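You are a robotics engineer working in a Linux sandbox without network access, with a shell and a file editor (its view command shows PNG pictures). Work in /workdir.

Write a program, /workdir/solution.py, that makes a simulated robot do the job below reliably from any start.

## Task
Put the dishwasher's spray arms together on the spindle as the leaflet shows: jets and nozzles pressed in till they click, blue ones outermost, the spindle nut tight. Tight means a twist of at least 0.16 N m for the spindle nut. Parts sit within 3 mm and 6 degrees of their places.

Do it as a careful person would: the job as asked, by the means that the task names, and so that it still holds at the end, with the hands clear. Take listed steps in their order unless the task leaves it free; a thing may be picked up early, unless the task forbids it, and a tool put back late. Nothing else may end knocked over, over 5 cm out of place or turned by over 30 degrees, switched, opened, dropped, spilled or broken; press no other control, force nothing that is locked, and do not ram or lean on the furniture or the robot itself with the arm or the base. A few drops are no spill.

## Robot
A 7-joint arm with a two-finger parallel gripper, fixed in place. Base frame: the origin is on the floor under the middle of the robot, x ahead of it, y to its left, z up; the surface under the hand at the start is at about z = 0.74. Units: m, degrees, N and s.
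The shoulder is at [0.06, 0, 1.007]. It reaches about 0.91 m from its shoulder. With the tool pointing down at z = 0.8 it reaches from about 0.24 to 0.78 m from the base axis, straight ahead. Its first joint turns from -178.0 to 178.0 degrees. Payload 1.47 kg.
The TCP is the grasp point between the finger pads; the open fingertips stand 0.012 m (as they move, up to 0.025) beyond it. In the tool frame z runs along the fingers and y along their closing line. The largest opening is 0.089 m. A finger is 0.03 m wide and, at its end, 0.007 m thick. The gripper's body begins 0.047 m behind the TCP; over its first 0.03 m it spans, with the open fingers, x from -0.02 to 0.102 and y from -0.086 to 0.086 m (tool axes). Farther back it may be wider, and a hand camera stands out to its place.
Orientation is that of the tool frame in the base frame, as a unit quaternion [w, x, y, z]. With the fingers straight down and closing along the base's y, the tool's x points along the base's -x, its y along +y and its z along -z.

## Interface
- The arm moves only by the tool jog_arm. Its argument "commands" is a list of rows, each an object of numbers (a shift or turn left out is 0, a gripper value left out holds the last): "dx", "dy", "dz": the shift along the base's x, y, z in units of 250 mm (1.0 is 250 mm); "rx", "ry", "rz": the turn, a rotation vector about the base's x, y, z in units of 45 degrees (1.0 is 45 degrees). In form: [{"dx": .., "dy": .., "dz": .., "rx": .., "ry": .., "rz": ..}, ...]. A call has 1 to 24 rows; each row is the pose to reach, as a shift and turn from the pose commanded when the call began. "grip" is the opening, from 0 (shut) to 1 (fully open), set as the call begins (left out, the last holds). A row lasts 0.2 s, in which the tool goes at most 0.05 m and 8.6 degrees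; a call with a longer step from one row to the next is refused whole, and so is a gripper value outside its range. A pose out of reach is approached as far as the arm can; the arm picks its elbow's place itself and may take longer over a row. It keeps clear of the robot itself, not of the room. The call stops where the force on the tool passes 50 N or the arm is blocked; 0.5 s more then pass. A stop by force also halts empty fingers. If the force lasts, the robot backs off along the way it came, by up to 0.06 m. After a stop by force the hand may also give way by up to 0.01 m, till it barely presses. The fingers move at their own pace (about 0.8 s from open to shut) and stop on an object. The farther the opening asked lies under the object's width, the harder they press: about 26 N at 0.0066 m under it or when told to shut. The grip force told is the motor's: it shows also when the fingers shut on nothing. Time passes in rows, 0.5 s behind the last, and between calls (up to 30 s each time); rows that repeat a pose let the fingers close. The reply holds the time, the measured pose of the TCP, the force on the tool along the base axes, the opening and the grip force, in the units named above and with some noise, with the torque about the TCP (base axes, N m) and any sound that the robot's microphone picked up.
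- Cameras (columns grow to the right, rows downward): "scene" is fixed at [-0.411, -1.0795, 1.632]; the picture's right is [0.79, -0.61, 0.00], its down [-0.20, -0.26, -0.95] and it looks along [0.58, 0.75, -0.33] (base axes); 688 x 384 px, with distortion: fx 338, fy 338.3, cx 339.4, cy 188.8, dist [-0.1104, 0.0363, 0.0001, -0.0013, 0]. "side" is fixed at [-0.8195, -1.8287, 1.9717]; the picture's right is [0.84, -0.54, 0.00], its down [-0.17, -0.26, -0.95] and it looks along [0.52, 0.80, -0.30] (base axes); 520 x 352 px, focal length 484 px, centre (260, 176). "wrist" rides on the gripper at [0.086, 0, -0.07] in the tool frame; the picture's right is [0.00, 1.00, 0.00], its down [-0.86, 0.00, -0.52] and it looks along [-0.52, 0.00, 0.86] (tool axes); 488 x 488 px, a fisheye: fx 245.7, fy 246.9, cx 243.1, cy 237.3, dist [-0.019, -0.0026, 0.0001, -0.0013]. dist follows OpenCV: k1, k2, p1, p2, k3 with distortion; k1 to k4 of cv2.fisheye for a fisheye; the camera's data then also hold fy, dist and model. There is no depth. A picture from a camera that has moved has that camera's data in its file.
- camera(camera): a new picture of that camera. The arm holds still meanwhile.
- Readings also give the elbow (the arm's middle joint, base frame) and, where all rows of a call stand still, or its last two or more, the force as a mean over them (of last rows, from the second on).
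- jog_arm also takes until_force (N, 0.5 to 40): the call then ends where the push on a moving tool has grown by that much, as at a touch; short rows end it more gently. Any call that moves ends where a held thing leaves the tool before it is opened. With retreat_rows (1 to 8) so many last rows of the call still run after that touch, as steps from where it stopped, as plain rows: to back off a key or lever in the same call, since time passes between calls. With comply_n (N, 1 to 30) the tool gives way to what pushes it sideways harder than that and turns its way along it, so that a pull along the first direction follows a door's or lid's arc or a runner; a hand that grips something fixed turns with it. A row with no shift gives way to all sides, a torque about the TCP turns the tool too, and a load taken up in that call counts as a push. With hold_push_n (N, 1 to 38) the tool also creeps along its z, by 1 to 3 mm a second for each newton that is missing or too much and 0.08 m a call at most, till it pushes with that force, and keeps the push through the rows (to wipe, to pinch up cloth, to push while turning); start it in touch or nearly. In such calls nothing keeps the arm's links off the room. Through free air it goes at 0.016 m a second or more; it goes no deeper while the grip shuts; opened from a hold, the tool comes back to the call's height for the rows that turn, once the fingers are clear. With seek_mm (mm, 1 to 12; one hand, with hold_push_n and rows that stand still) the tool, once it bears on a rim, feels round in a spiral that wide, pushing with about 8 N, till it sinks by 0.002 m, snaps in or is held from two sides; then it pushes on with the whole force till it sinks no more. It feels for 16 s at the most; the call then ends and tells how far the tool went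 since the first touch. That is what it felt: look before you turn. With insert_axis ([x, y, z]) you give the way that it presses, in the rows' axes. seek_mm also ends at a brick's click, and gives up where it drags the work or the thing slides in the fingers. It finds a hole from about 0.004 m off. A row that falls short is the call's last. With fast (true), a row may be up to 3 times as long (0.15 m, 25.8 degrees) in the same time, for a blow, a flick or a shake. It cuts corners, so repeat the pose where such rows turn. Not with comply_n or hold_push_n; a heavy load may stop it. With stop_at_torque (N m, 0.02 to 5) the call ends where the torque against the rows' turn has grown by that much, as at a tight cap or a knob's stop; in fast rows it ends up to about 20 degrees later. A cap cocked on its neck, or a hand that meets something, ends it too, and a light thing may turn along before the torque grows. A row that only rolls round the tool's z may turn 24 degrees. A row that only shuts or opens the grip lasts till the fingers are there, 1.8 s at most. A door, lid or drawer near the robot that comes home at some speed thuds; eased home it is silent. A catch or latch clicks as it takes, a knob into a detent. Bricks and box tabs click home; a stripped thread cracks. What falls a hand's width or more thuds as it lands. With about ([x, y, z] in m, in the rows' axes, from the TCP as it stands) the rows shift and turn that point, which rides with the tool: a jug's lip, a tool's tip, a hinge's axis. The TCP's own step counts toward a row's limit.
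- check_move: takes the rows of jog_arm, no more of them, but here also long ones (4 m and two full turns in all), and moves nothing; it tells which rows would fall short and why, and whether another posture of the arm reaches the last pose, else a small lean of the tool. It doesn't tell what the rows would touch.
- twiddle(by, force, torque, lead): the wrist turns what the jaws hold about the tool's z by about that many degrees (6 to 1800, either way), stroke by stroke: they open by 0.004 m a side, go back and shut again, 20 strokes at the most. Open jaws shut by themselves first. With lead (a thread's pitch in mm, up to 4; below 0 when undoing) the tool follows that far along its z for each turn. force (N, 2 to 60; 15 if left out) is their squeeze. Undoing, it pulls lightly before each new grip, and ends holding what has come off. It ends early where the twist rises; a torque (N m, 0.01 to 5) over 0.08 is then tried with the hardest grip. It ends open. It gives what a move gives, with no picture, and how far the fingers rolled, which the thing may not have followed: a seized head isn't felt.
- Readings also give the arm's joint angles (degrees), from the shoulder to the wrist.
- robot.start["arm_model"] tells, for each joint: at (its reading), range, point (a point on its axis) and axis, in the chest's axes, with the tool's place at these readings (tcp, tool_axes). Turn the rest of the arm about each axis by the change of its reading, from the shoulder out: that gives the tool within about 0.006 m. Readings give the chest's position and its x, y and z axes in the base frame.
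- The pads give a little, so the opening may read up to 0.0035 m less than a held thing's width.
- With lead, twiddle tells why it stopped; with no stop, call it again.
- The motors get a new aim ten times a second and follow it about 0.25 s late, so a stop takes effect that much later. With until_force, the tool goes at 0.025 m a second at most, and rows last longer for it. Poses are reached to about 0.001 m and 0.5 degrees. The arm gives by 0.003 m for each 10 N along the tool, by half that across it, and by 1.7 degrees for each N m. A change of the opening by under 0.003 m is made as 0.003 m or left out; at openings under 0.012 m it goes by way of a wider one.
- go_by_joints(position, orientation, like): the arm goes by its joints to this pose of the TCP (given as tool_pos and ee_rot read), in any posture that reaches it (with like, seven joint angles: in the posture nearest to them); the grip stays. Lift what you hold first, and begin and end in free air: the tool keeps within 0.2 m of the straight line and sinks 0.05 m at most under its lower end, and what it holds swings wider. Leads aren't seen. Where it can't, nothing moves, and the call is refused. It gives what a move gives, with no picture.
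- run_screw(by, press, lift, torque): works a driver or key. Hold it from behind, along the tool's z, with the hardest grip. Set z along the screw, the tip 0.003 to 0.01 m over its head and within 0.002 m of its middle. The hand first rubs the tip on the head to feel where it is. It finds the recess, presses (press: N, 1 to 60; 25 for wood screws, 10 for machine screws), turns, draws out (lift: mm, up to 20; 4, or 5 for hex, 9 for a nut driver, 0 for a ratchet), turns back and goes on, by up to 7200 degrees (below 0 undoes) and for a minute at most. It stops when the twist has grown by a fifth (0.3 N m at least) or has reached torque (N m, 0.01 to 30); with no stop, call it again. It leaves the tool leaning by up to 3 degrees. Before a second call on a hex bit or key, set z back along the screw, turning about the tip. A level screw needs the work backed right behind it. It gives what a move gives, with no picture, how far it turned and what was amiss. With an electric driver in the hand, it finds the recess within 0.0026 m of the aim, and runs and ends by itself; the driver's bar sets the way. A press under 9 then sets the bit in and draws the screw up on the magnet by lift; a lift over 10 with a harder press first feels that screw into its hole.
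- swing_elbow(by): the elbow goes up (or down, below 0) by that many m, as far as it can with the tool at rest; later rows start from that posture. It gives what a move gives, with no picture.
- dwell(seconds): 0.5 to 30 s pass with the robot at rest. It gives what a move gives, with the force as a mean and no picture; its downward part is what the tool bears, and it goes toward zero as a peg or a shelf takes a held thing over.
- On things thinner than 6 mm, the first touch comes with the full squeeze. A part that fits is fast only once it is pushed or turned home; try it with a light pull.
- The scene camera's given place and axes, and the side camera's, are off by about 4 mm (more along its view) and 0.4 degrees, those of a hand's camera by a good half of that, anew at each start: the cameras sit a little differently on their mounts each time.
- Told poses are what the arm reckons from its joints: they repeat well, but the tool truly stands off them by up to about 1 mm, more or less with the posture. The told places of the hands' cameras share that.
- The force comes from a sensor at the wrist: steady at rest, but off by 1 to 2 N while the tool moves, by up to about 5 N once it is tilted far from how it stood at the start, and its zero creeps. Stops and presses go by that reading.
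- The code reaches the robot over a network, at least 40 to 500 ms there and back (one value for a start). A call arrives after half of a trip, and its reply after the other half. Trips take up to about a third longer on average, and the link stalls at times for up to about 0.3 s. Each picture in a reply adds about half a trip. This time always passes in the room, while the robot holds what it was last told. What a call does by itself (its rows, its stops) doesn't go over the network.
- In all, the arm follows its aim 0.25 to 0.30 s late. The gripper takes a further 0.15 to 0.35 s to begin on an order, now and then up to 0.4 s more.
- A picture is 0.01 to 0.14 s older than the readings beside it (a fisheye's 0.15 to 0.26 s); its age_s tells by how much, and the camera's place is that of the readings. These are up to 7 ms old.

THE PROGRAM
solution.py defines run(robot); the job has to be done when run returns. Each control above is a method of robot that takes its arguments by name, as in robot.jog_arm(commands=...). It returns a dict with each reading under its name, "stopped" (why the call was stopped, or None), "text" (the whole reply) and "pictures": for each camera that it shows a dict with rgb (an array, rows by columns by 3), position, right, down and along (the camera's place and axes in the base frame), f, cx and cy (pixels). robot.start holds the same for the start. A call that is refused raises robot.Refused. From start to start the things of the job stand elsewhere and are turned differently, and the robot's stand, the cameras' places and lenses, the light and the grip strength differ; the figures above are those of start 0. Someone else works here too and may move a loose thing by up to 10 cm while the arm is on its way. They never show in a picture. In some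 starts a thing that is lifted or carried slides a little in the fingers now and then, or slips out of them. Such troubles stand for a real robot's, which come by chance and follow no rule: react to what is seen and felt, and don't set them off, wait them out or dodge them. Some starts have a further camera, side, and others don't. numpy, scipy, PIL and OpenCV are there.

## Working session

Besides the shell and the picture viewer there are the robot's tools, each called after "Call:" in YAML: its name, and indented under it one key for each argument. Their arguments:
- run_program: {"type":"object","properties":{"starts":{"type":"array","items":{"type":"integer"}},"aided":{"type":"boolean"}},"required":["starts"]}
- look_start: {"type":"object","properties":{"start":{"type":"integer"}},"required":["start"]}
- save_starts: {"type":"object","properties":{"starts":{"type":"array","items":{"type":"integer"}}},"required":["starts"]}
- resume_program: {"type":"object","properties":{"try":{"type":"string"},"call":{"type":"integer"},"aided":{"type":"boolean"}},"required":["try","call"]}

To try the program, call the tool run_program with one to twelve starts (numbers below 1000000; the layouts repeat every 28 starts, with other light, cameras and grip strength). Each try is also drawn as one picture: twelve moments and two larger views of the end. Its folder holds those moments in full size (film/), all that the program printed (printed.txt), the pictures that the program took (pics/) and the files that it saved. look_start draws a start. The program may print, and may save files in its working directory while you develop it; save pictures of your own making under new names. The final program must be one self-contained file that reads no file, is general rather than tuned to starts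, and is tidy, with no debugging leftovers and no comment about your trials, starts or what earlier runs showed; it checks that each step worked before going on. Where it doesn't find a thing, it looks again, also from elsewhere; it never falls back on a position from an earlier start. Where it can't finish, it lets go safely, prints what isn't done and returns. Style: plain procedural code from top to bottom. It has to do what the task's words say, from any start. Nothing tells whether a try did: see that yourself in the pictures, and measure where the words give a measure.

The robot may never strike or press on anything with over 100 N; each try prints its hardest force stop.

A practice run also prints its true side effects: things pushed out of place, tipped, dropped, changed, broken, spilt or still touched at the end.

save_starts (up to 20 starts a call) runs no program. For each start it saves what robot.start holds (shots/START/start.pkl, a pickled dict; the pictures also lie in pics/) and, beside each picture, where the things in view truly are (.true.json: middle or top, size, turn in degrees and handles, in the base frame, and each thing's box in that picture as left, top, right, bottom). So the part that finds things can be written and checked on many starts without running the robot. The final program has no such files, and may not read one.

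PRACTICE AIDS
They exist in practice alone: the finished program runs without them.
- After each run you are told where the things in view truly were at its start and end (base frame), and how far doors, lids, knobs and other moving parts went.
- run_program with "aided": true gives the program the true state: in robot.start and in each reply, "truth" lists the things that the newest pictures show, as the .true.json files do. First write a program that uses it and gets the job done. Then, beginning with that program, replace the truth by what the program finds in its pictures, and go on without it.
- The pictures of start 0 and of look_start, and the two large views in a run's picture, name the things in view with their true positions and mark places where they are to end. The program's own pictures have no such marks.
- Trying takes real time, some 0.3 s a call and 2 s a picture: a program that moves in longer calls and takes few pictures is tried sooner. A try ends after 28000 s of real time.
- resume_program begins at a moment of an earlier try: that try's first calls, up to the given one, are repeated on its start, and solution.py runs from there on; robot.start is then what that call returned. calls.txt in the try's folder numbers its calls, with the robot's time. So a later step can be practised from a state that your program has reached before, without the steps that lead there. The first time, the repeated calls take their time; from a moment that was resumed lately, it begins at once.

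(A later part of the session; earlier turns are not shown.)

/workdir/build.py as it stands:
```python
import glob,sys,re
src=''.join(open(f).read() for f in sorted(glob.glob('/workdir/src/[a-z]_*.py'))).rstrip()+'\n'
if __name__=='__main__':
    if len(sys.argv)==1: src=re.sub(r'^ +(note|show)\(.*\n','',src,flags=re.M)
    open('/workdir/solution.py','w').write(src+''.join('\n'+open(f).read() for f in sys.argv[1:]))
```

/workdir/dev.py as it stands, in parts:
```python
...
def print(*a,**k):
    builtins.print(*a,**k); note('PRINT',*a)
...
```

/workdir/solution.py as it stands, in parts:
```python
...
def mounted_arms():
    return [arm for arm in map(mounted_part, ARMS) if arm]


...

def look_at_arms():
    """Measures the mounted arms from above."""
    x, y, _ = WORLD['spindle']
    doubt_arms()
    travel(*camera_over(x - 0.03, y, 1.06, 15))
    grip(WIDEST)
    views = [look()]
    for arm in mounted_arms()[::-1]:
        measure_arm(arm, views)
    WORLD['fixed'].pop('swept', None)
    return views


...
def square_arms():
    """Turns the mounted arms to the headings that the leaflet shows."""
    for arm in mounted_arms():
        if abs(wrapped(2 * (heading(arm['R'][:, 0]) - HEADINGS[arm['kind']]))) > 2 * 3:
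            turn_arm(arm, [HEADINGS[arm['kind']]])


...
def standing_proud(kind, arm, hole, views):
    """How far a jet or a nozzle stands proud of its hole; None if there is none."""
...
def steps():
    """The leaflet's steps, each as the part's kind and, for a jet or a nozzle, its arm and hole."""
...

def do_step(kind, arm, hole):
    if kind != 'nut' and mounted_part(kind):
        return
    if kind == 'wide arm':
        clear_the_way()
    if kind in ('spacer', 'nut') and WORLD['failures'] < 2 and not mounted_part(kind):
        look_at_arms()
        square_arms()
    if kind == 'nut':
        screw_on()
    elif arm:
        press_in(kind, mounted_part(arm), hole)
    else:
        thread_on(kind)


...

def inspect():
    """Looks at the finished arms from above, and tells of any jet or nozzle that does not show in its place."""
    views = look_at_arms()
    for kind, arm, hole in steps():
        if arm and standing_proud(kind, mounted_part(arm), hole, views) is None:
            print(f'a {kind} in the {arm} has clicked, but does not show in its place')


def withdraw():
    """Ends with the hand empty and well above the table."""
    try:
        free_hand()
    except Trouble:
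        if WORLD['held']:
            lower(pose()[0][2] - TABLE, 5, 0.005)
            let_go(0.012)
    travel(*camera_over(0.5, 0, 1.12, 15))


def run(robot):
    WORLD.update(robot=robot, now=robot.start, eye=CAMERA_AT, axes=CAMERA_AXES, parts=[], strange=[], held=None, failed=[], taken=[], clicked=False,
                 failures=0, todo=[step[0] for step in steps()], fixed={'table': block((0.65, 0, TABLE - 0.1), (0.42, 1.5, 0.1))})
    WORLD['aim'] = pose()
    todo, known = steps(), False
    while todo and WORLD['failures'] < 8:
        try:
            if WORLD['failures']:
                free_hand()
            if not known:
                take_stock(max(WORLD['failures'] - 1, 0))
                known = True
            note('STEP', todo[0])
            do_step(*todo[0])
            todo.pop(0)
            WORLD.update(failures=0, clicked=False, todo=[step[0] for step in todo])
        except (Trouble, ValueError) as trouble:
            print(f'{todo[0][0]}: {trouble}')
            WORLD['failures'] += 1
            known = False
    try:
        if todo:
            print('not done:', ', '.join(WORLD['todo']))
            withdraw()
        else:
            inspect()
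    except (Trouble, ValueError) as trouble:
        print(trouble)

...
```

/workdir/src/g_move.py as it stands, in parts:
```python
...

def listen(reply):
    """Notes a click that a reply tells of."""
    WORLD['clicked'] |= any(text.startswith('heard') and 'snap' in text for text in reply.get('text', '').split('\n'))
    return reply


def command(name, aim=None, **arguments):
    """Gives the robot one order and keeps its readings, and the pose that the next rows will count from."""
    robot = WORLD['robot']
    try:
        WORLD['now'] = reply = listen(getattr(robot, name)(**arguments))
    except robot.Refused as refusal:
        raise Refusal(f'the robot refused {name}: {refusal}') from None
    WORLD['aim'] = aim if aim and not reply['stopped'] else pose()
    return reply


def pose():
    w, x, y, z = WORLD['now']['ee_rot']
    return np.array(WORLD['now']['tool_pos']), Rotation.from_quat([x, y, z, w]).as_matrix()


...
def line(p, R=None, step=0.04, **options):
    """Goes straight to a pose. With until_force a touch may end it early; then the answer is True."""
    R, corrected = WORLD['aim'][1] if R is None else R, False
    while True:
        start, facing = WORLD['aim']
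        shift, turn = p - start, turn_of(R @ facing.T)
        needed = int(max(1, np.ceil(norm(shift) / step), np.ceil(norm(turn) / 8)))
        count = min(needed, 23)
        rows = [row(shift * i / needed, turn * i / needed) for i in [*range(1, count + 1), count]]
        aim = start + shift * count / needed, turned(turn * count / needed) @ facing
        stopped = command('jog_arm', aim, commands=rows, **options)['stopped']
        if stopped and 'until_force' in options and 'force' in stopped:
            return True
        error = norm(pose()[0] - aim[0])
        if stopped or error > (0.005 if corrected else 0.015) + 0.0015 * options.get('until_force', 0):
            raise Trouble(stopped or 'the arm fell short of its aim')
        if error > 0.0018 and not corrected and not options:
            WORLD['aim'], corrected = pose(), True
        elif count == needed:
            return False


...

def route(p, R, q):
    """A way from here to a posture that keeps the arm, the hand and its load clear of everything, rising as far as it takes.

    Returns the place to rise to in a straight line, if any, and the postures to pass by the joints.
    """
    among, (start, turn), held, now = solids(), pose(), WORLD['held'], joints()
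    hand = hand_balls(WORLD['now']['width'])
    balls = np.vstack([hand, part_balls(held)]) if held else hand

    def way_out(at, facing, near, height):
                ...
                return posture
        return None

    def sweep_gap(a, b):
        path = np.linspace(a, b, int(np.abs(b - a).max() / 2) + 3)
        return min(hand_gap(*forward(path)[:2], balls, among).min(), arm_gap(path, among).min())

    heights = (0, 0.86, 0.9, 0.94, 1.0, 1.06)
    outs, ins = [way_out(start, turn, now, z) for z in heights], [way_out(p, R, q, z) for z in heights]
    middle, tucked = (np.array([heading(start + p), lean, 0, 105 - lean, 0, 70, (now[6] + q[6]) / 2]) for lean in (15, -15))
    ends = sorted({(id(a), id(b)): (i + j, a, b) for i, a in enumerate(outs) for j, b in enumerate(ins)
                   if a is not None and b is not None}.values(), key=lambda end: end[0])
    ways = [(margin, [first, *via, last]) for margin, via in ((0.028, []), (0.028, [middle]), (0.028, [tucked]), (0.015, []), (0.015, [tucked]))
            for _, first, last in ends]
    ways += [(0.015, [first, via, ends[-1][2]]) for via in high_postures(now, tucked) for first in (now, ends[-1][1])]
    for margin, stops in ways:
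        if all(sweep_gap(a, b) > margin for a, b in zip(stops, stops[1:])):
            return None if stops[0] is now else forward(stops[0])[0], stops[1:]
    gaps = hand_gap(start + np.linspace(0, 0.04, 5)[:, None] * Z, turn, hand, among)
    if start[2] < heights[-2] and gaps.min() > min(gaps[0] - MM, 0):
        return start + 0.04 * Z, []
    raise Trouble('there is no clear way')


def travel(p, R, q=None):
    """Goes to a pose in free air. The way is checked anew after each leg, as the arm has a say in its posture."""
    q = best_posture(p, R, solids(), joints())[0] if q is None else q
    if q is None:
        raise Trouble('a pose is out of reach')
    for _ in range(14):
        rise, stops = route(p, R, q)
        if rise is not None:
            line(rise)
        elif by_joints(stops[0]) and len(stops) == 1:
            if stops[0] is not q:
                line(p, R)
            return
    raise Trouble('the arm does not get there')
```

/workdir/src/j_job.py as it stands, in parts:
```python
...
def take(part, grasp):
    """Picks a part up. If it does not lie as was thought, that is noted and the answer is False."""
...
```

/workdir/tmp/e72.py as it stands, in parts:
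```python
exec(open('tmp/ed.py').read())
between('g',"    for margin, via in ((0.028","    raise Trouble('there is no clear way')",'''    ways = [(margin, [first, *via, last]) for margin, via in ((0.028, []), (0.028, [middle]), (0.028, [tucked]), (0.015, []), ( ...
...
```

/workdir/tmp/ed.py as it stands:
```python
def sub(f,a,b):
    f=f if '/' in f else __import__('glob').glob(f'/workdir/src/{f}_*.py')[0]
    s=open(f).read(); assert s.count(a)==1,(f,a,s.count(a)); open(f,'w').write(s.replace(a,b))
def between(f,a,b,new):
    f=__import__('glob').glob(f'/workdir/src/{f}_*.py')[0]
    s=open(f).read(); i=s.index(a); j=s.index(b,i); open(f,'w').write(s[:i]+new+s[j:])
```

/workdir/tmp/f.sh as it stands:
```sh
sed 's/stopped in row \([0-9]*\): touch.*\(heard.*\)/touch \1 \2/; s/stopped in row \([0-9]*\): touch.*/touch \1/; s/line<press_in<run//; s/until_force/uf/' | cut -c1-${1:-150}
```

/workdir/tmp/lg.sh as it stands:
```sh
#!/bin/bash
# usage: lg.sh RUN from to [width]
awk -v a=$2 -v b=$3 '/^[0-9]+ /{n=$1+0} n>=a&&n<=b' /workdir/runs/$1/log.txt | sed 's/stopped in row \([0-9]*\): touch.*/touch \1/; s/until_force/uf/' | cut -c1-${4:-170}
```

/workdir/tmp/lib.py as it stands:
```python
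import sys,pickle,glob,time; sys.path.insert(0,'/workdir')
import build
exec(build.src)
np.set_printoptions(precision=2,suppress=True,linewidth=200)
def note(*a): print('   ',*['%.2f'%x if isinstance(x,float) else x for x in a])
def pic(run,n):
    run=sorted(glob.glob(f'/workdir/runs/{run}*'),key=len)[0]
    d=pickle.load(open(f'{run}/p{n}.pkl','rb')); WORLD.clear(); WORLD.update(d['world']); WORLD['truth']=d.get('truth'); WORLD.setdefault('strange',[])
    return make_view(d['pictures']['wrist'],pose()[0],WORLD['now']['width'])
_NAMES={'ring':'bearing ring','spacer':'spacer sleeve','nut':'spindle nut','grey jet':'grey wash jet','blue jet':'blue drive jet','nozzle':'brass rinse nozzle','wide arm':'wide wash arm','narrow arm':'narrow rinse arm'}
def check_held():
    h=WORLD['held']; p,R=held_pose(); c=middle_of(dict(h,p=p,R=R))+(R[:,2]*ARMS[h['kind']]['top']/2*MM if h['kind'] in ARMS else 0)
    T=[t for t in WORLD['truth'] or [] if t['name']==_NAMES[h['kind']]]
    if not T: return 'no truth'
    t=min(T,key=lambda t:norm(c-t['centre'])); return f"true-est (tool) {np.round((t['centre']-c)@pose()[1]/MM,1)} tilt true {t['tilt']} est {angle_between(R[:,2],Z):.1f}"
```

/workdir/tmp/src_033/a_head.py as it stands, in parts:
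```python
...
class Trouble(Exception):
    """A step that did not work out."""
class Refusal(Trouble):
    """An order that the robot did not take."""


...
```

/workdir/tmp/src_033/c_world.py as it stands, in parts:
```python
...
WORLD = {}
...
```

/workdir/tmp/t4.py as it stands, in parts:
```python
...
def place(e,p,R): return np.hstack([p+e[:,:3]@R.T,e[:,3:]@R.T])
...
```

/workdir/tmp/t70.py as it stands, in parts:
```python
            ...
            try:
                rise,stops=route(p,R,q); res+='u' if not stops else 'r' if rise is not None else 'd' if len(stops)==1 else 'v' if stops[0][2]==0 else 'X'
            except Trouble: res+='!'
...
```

```bash
cd /workdir && grep -c "line<by_joints" runs/03*/log.txt | grep -v ":0"; grep -l "out of reach, approached" runs/03*/log.txt; cat > tmp/e73.py <<'E'
exec(open('tmp/ed.py').read())
sub('a','"""An order that the robot did not take."""','"""An order that the robot did not take, or could not follow to its end."""')
sub('g','''        if stopped or error > (0.005 if corrected else 0.015) + 0.0015 * options.get('until_force', 0):
            raise Trouble(stopped or 'the arm fell short of its aim')
''','''        if stopped:
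            raise Trouble(stopped)
        if error > (0.005 if corrected else 0.015) + 0.0015 * options.get('until_force', 0):
            WORLD['aim'] = pose()
            raise Refusal('the arm fell short of its aim')
''')
sub('g','def route(p, R, q):','def route(p, R, q, may_rise):')
sub('g','''    outs, ins = [way_out(start, turn, now, z) for z in heights], [way_out(p, R, q, z) for z in heights]''',
'''    outs, ins = [way_out(start, turn, now, z * may_rise) for z in heights], [way_out(p, R, q, z) for z in heights]''')
sub('g','''    if start[2] < heights[-2] and gaps''','''    if may_rise and start[2] < heights[-2] and gaps''')
sub('g','''    for _ in range(14):
        rise, stops = route(p, R, q)
        if rise is not None:
            line(rise)
''','''    may_rise = True
    for _ in range(14):
        rise, stops = route(p, R, q, may_rise)
        if rise is not None:
            try:
                line(rise)
            except Refusal:
                may_rise = False
''')
E
python3 tmp/e73.py; sed -i 's/route(p,R,q)/route(p,R,q,False)/' tmp/t70.py; timeout 300 python3 tmp/t70.py 12; tmp/lg.sh 033_start36 40 100 170 | grep -B12 -A3 "PRINT wide" | grep -v "PIC" | tmp/f.sh 170
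```

```text
runs/033_start31/log.txt:12
runs/033_start36/log.txt
runs/033_start38/log.txt
033_start38 247 [  62.   81.  -65.  133. -154.   61. -118.] ['!!!!!', 'XXXXX', ''] 8.6
032_start24 149 [  76.   70.  -67.  131. -144.   39. -136.] ['!!!!!', 'dddd', 'dddd'] 5.5
033_start34 253 [  10.   54.   44.  109. -130.   99.  140.] ['!!!!', 'ddddd', 'ddddd'] 5.8
032_start27 333 [-95.  77.  67. 126. 135.  38. 138.] ['!!!!!', 'XXXXv', 'XXXXd'] 9.0
032_start22 383 [  72.   72.  -72.  136. -144.   40. -133.] ['!!!!!', 'dXXXX', 'dvXXX'] 11.1
032_start20 211 [-91.  74.  65. 129. 136.  41. 139.] ['!!!!!', 'XXXXv', 'XXXXv'] 10.3
032_start24 302 [  63.   70.  -71.  133. -146.   42. -135.] ['!!!!!', 'ddddd', 'ddddd'] 5.1
033_start33 161 [  62.   80.  -65.  133. -154.   62. -119.] ['!!!!!', 'XXXXX', ''] 6.3
033_start33 285 [ -49.   62.    2.   72.   77.   94. -134.] ['ddvXX', 'dddvX', 'dddvX'] 0.8
033_start36 417 [  88.   74.  -70.  112. -141.   32. -141.] ['!!!!!', 'dvXXX', 'dvXXX'] 7.8
033_start29 268 [ -58.   68.   20.   66.   65.   87. -130.] ['dvXddX', 'dvvdd', 'ddddd'] 0.7
033_start30 383 [ -48.   32.   40.  131. -141.   81.  150.] ['!!!!', 'XXXvd', 'XXXdd'] 8.3
032_start25 116 [  67.   79.  -64.  135. -153.   63. -121.] ['!!!!', 'vXXX', ''] 7.4
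    held grey jet [0.89 0.93 0.93 0.93 0.93 0.93 0.93 0.91 0.58 0.61 0.6  0.6  0.93 0.9  0.91 0.92 0.92 0.91 0.93 0.91] [-0.33 -0.15 -0.25] [-0.1   0.    0.08] at [-9.66 
    true-est (tool) [-0.4  0.2  0.7] tilt true 87 est 84.0
85 148s line<lay_down<move_aside {'uf': 5} [417.9 404.8 770.4] e[0.6 0.3 2.3] F[-0.9, -0.3, 4.6] w24.3  
86 150s grip<let_go<lay_down  [418.  404.7 770.5] e[0.7 0.2 2.4] F[-0.1, 0.2, 0.5] w36.5  
87 151s line<lay_down<move_aside  [417.4 404.4 810. ] e[-0.6 -0.3 -0.5] F[0.0, 0.6, 0.5] w36.5  
    TAKE nozzle [811.05 426.4  747.56] axis [-0.49 -0.87 -0.  ] tool [ 0.37  0.67 -0.64] total 9.06 False
88 158s grip<take<move_aside  [418.2 404.5 809.9] e[ 0.2 -0.2 -0.6] F[0.1, 0.4, 0.6] w29.1  
89 159s line<travel<take  [418.3 404.2 859.3] e[ 0.1 -0.3 -0.7] F[0.0, 0.4, 0.3] w29.1  
90 162s by_joints<travel<take  [804.  413.2 828.4] e[ 0.3 -0.1 -0.5] F[0.1, 0.3, 0.0] w29.1   q[ 16.  76.  25.  42.  21.  28. -62.]
92 164s line<take<move_aside  [802.2 412.6 803.7] e[-0.8  0.6 -0.2] F[0.0, 0.4, 0.7] w29.1  
93 166s line<take<move_aside {'uf': 5} [800.8 410.8 777.4] e[-2.2 -1.2  8.5] F[-0.1, 0.4, 0.4] w29.1  ['out of reach, approached as far as the arm can: row 7 (row 7: the 
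    PRINT wide arm: the hand met something on its way down to the nozzle
94 168s free_hand<run<run {'seconds': 1} [800.8 410.8 777.6] e F[-0.1, 0.2, 0.4] w29.1  
95 169s line<free_hand<run  [800.4 410.6 807.3] e[-0.4 -0.2 -0.3] F[0.2, 0.4, 0.3] w29.1  
96 171s grip<scan<take_stock  [800.4 410.6 807.2] e[-0.4 -0.2 -0.4] F[0.1, 0.4, 0.1] w89.0  
```

```bash
cd /workdir && grep "^93 " runs/033_start36/log.txt | cut -c100-600; tmp/lg.sh 033_start36 110 135 200 | grep -v "PIC\| Rz \|scan<" | tmp/f.sh 170 | head -30; for s in 30 34 35; do echo == $s; grep -B4 -A22 "held thing left" runs/033_start$s/log.txt | grep -v "PIC\|scan<\| Rz " | tmp/f.sh 150 | head -16; done
```

```text
0.4] w29.1  ['out of reach, approached as far as the arm can: row 7 (row 7: the arm is stretched; short by 0.005 m and 0.0 degrees)']
    locate wide arm 0.84
    locate narrow arm 0.79
    STEP ('wide arm', None, None)
    TAKE nozzle [809.94 425.95 747.6 ] axis [-0.44 -0.9  -0.02] tool [ 0.74  0.2  -0.64] total 5.13 True
115 214s grip<take<move_aside  [ 421.1 -204.3  937.3] e[ 0.1  0.6 -0.1] F[0.0, 0.1, 0.4] w39.7  
116 217s by_joints<travel<take  [ 755.2   30.5 1029.3] e[ 0.1 -1.   0.5] F[0.0, -0.4, 0.7] w39.0   q[ 20.  21. -14.  97. -49.  32.  23.]
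117 219s by_joints<travel<take  [800.8 421.9 828.5] e[-0.1 -0.4 -0.3] F[0.0, -0.2, 0.7] w39.0   q[ 20.  72.  21.  49. -72.  23.  62.]
119 221s line<take<move_aside  [800.3 422.2 804.1] e[-0.1 -0.1  0.3] F[-0.3, -0.1, 0.8] w39.0  
120 223s line<take<move_aside {'uf': 5} [800.6 422.1 769.2] e[ 0.2 -0.2  0.4] F[0.0, 0.0, 0.9] w39.0  
    beside 0.84 [ 0.09 -0.25 -0.72] 1.67
122 225s grip<take<move_aside  [800.4 422.2 768.2] e[ 0.  -0.1 -0.6] F[0.0, -0.2, 0.9] w17.6  
123 226s line<take<move_aside  [800.  422.2 798.8] e[-0.4 -0.1  0. ] F[-0.3, 0.1, 0.3] w17.6  
124 228s line<travel<lay_down  [799.9 422.1 859.9] e[-0.1 -0.1 -0.1] F[-0.2, -0.2, 0.5] w17.6  
125 231s by_joints<travel<lay_down  [371.5 349.7 804.1] e[-0.1 -0.6  0.1] F[0.0, -0.1, 0.4] w17.6   q[ -17.   22.   67.  147. -136.   39.  138.]
    held nozzle [0.24 0.25 0.21 0.23 0.23 0.23 0.23 0.21 0.23 0.24 0.29 0.25 0.28 0.23 0.17 0.22 0.27 0.21 0.23 0.24] [-0.12  0.55 -0.13] [ 0.34  0.01 -0.27] at [-9.31  0
    true-est (tool) [ 1.7 -1.6  1.5] tilt true 90 est 88.9
127 235s line<lay_down<move_aside {'uf': 5} [372.4 350.1 768.3] e[ 0.8 -0.2  1.3] F[-0.1, -0.2, 1.2] w17.6 touch 11
128 236s grip<let_go<lay_down  [372.5 350.  768.3] e[ 0.1 -0.1  0. ] F[0.0, -0.1, 0.8] w29.1  
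129 238s line<lay_down<move_aside  [372.4 349.7 808.3] e[-0.1 -0.3  0. ] F[-0.1, 0.0, 0.4] w29.1  
    TAKE wide arm [446.69  14.24 740.41] axis [0. 0. 1.] tool [ 0.03 -0.43 -0.9 ] total 2.57 False
130 260s grip<take<fetch  [372.5 349.8 808.3] e[ 0.  -0.2  0. ] F[0.0, -0.2, 0.5] w50.6  
131 262s line<travel<take  [372.4 350.4 900.2] e[-0.1  0.6  0.2] F[0.1, -0.1, 0.9] w50.6  
132 263s by_joints<travel<take  [510.4 216.6 932.6] e[ 0.5 -0.8 -0.3] F[0.1, -0.5, 0.9] w50.6   q[ -1.  -6.  32. 140. -83.  27. 147.]
133 265s by_joints<travel<take  [446.7  29.8 831.7] e[-0.3  0.1 -0.2] F[-0.2, -0.4, 0.5] w50.6   q[ 22.   2.  -6. 140. -34.  48. 141.]
    arm again 0.90
135 267s line<take<fetch  [445.8  28.3 806.7] e[-0.3  0.  -0.2] F[0.1, -0.4, 0.6] w50.6  
== 30
    beside 0.76 [0.07 0.29 0.29] 0.00
289 585s grip<take<fetch  [ 776.8 -151.6  770.6] e[-0.3  0.3  0.6] F[0.4, 0.6, -0.3] w24.1  
290 587s line<take<fetch  [ 776.9 -151.9  800.3] e[-0.2  0.   0.3] F[0.3, 1.0, -2.1] w24.1  
291 588s line<travel<hover  [ 777.2 -152.1  860.9] e[ 0.3 -0.2  0.9] F[0.1, 0.7, -0.6] w0.0 stopped in row 3: the held thing left the tool; the comman
    PRINT narrow arm: stopped in row 3: the held thing left the tool; the commanded pose is now the measured one
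292 590s free_hand<run<run {'seconds': 1} [ 777.2 -152.1  860.9] e F[0.3, 0.7, -0.5] w0.0  
293 592s line<free_hand<run  [ 776.8 -152.   890.8] e[-0.4  0.1 -0.1] F[0.2, 0.7, -0.4] w0.0  
294 594s line<travel<look_at_arms  [ 756.9 -148.5  939.5] e[-0.6 -0.3 -0.5] F[0.6, 0.4, -0.1] w0.0  
295 597s by_joints<travel<look_at_arms  [ 556.5 -204.9  971.4] e[-0.3  0.1  0.7] F[0.2, -0.2, -0.2] w0.0   q[-17.   3.  -8. 117.   9.  46. -30.]
296 599s grip<look_at_arms<take_stock  [ 556.7 -204.9  971.1] e[-0.1  0.1  0.4] F[0.0, 0.0, -0.3] w88.9  
    arm wide arm 0.65 [-0.73  0.11  0.38] 91.34 [-0.57  0.05]
299 602s by_joints<travel<scan  [ 616.9 -420.5  940.9] e[ 0.1 -0.5  0.2] F[0.3, -0.2, -0.1] w88.9   q[-33.  39. -10.  70.  18.  61. -48.]
== 34
    beside 0.54 [-0.09 -0.03 -0.03] 0.09
214 445s grip<take<fetch  [516.4 332.  767.2] e[ 0.2 -0.2 -0. ] F[-0.4, -0.6, 0.8] w17.7  
215 447s line<take<fetch  [515.9 332.3 797.5] e[-0.3  0.1  0.3] F[-0.6, -0.3, 0.0] w17.7  
216 449s line<travel<hover  [515.5 332.5 859.9] e[-0.4  0.2 -0.1] F[-0.7, -0.8, 0.2] w17.7  
217 451s by_joints<travel<hover  [509.3 243.8 810.4] e[-31.1  30.4  -4.7] F[-0.1, -0.6, -1.7] w0.0 the held thing left the tool; the commanded pose is
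    PRINT grey jet: the held thing left the tool; the commanded pose is now the measured one
218 453s free_hand<run<run {'seconds': 1} [509.7 242.7 811.1] e F[-0.5, -0.5, 0.5] w0.0  
219 455s line<free_hand<run  [509.6 242.5 841.1] e[-0.1 -0.2 -0. ] F[-0.5, -0.8, 0.3] w0.0  
220 457s line<travel<look_at_arms  [509.9 242.1 940.4] e[ 0.3 -0.4  0.4] F[-0.9, -0.5, 0.2] w0.0  
221 459s by_joints<travel<look_at_arms  [556.7 195.2 971.4] e[0.6 0.3 0.7] F[-0.7, -0.9, 0.8] w0.0   q[ -6.   3.  30. 117. -10.  47.  30.]
222 461s grip<look_at_arms<take_stock  [556.5 195.  971. ] e[0.4 0.1 0.3] F[-0.7, -0.5, 0.2] w88.7  
    arm wide arm 0.85 [-0.25  0.85  0.21] 95.40 [ 0.02 -0.11]
225 466s by_joints<travel<scan  [ 616.5 -104.2  940.6] e[ 0.4  0.9 -0.1] F[-0.4, -0.7, 0.4] w88.7   q[-10.  10.  -2. 114.   5.  42. -15.]
== 35
119 262s line<take<fetch {'uf': 5} [ 601.8 -173.3  772. ] e[ 0.2 -0.1  0.1] F[0.3, 0.2, -0.3] w50.0  
    beside 0.89 [-0.06 -0.06  0.14] 0.00
121 264s grip<take<fetch  [ 601.7 -173.3  772.5] e[ 0.1 -0.1  0.6] F[0.2, -0.2, 0.5] w36.7  
122 266s line<take<fetch  [ 602.  -173.2  802.3] e[ 0.4 -0.   0.4] F[0.4, 0.0, -0.3] w0.0 stopped in row 2: the held thing left the tool; the commande
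    PRINT wide arm: stopped in row 2: the held thing left the tool; the commanded pose is now the measured one
123 268s free_hand<run<run {'seconds': 1} [ 602.  -173.2  802.2] e F[0.4, 0.1, -0.3] w0.0  
124 270s line<free_hand<run  [ 602.3 -172.7  832.1] e[ 0.3  0.5 -0.1] F[0.4, 0.1, -0.4] w0.0  
126 273s line<travel<scan  [ 602.1 -172.4  860.1] e[-0.3  0.3  0.1] F[0.5, 0.2, -0.4] w88.8  
127 277s by_joints<travel<scan  [ 674.4 -420.5  910.5] e[ 0.2 -0.5 -0.2] F[0.3, 0.2, 0.6] w88.8   q[-39.  54.   5.  50.   5.  64. -38.]
```

```bash
cd /workdir && grep -ho "heard: [a-z ,;]*" runs/0[23]*/log.txt | sort | uniq -c; grep -l "heard: pop" runs/0*/log.txt; grep -h "heard: pop" runs/0*/log.txt | cut -c1-200 | head; awk '/STEP/{s=$0} /proud/{print $2,$3,$4}' runs/033_*/log.txt | awk '{k=$1; s=($1=="nozzle")?$2:$3; printf "%s %.1f\n",k,s}' | sort | uniq -c | tr '\n' ';'
```

```text
      2 heard: pop
    376 heard: snap
     11 heard: thud
runs/023_start8/log.txt
runs/025_start25/log.txt
332 661s line<recover<run  [529.6  21.6 842.7] e[ 0.5  1.2 -0.1] F[-0.4, 0.3, 2.0] w17.9  ['heard: pop', 'stops so far: 1, the hardest at 52 N']
246 512s line<trials<_run  [720.8  57.1 888.4] e[0.4 0.2 3.4] F[-0.2, 0.4, 1.4] w14.8  ['heard: pop']
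      3 blue 0.6;      2 blue 0.7;     14 blue 0.8;      3 blue 0.9;      2 grey 0.5;      4 grey 0.6;      5 grey 0.7;     12 grey 0.8;     21 grey 0.9;     14 nozzle 0.8;     21 nozzle 0.9;      9 nozzle 1.0;
```

```bash
cd /workdir && cat > tmp/e74.py <<'E'
exec(open('tmp/ed.py').read())
between('g','def listen(reply):','def command(','''def listen(reply):
    """Notes the click of a jet or a nozzle going home, and the pop of one coming out again."""
    heard = ' '.join(text for text in reply.get('text', '').split('\\n') if text.startswith('heard'))
    WORLD['clicked'] = (WORLD['clicked'] or 'snap' in heard) and 'pop' not in heard
    return reply


''')
between('j','def inspect():','def withdraw():','')
sub('j','''def do_step(kind, arm, hole):''','''def inspect(arm):
    """Looks at a filled arm from above, and tells of any jet or nozzle that does not show in its place."""
    views = look_at_arms()
    for kind, name, hole in steps():
        if name == arm['kind'] and standing_proud(kind, arm, hole, views) is None:
            print(f'a {kind} in the {name} has clicked, but does not show in its place')


def do_step(kind, arm, hole):''')
sub('j','''        look_at_arms()
        square_arms()
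    if kind == 'nut':''','''        inspect(mounted_arms()[-1])
        square_arms()
    if kind == 'nut':''')
sub('j','''    try:
        if todo:
            print('not done:', ', '.join(WORLD['todo']))
            withdraw()
        else:
            inspect()
''','''    if todo:
        print('not done:', ', '.join(WORLD['todo']))
    try:
        withdraw()
''')
sub('j','''the hand met something on its way down to the''','''the hand does not get down to the''')
E
python3 tmp/e74.py; rm -rf tmp/src_034; cp -r src tmp/src_034; python3 build.py dev.py; python3 -c "import ast;ast.parse(open('solution.py').read())"; sed -n '/^def travel/,$p' src/g_move.py
```

```text
def travel(p, R, q=None):
    """Goes to a pose in free air. The way is checked anew after each leg, as the arm has a say in its posture."""
    q = best_posture(p, R, solids(), joints())[0] if q is None else q
    if q is None:
        raise Trouble('a pose is out of reach')
    may_rise = True
    for _ in range(14):
        rise, stops = route(p, R, q, may_rise)
        if rise is not None:
            try:
                line(rise)
            except Refusal:
                may_rise = False
        elif by_joints(stops[0]) and len(stops) == 1:
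            if stops[0] is not q:
                line(p, R)
            return
    raise Trouble('the arm does not get there')
```

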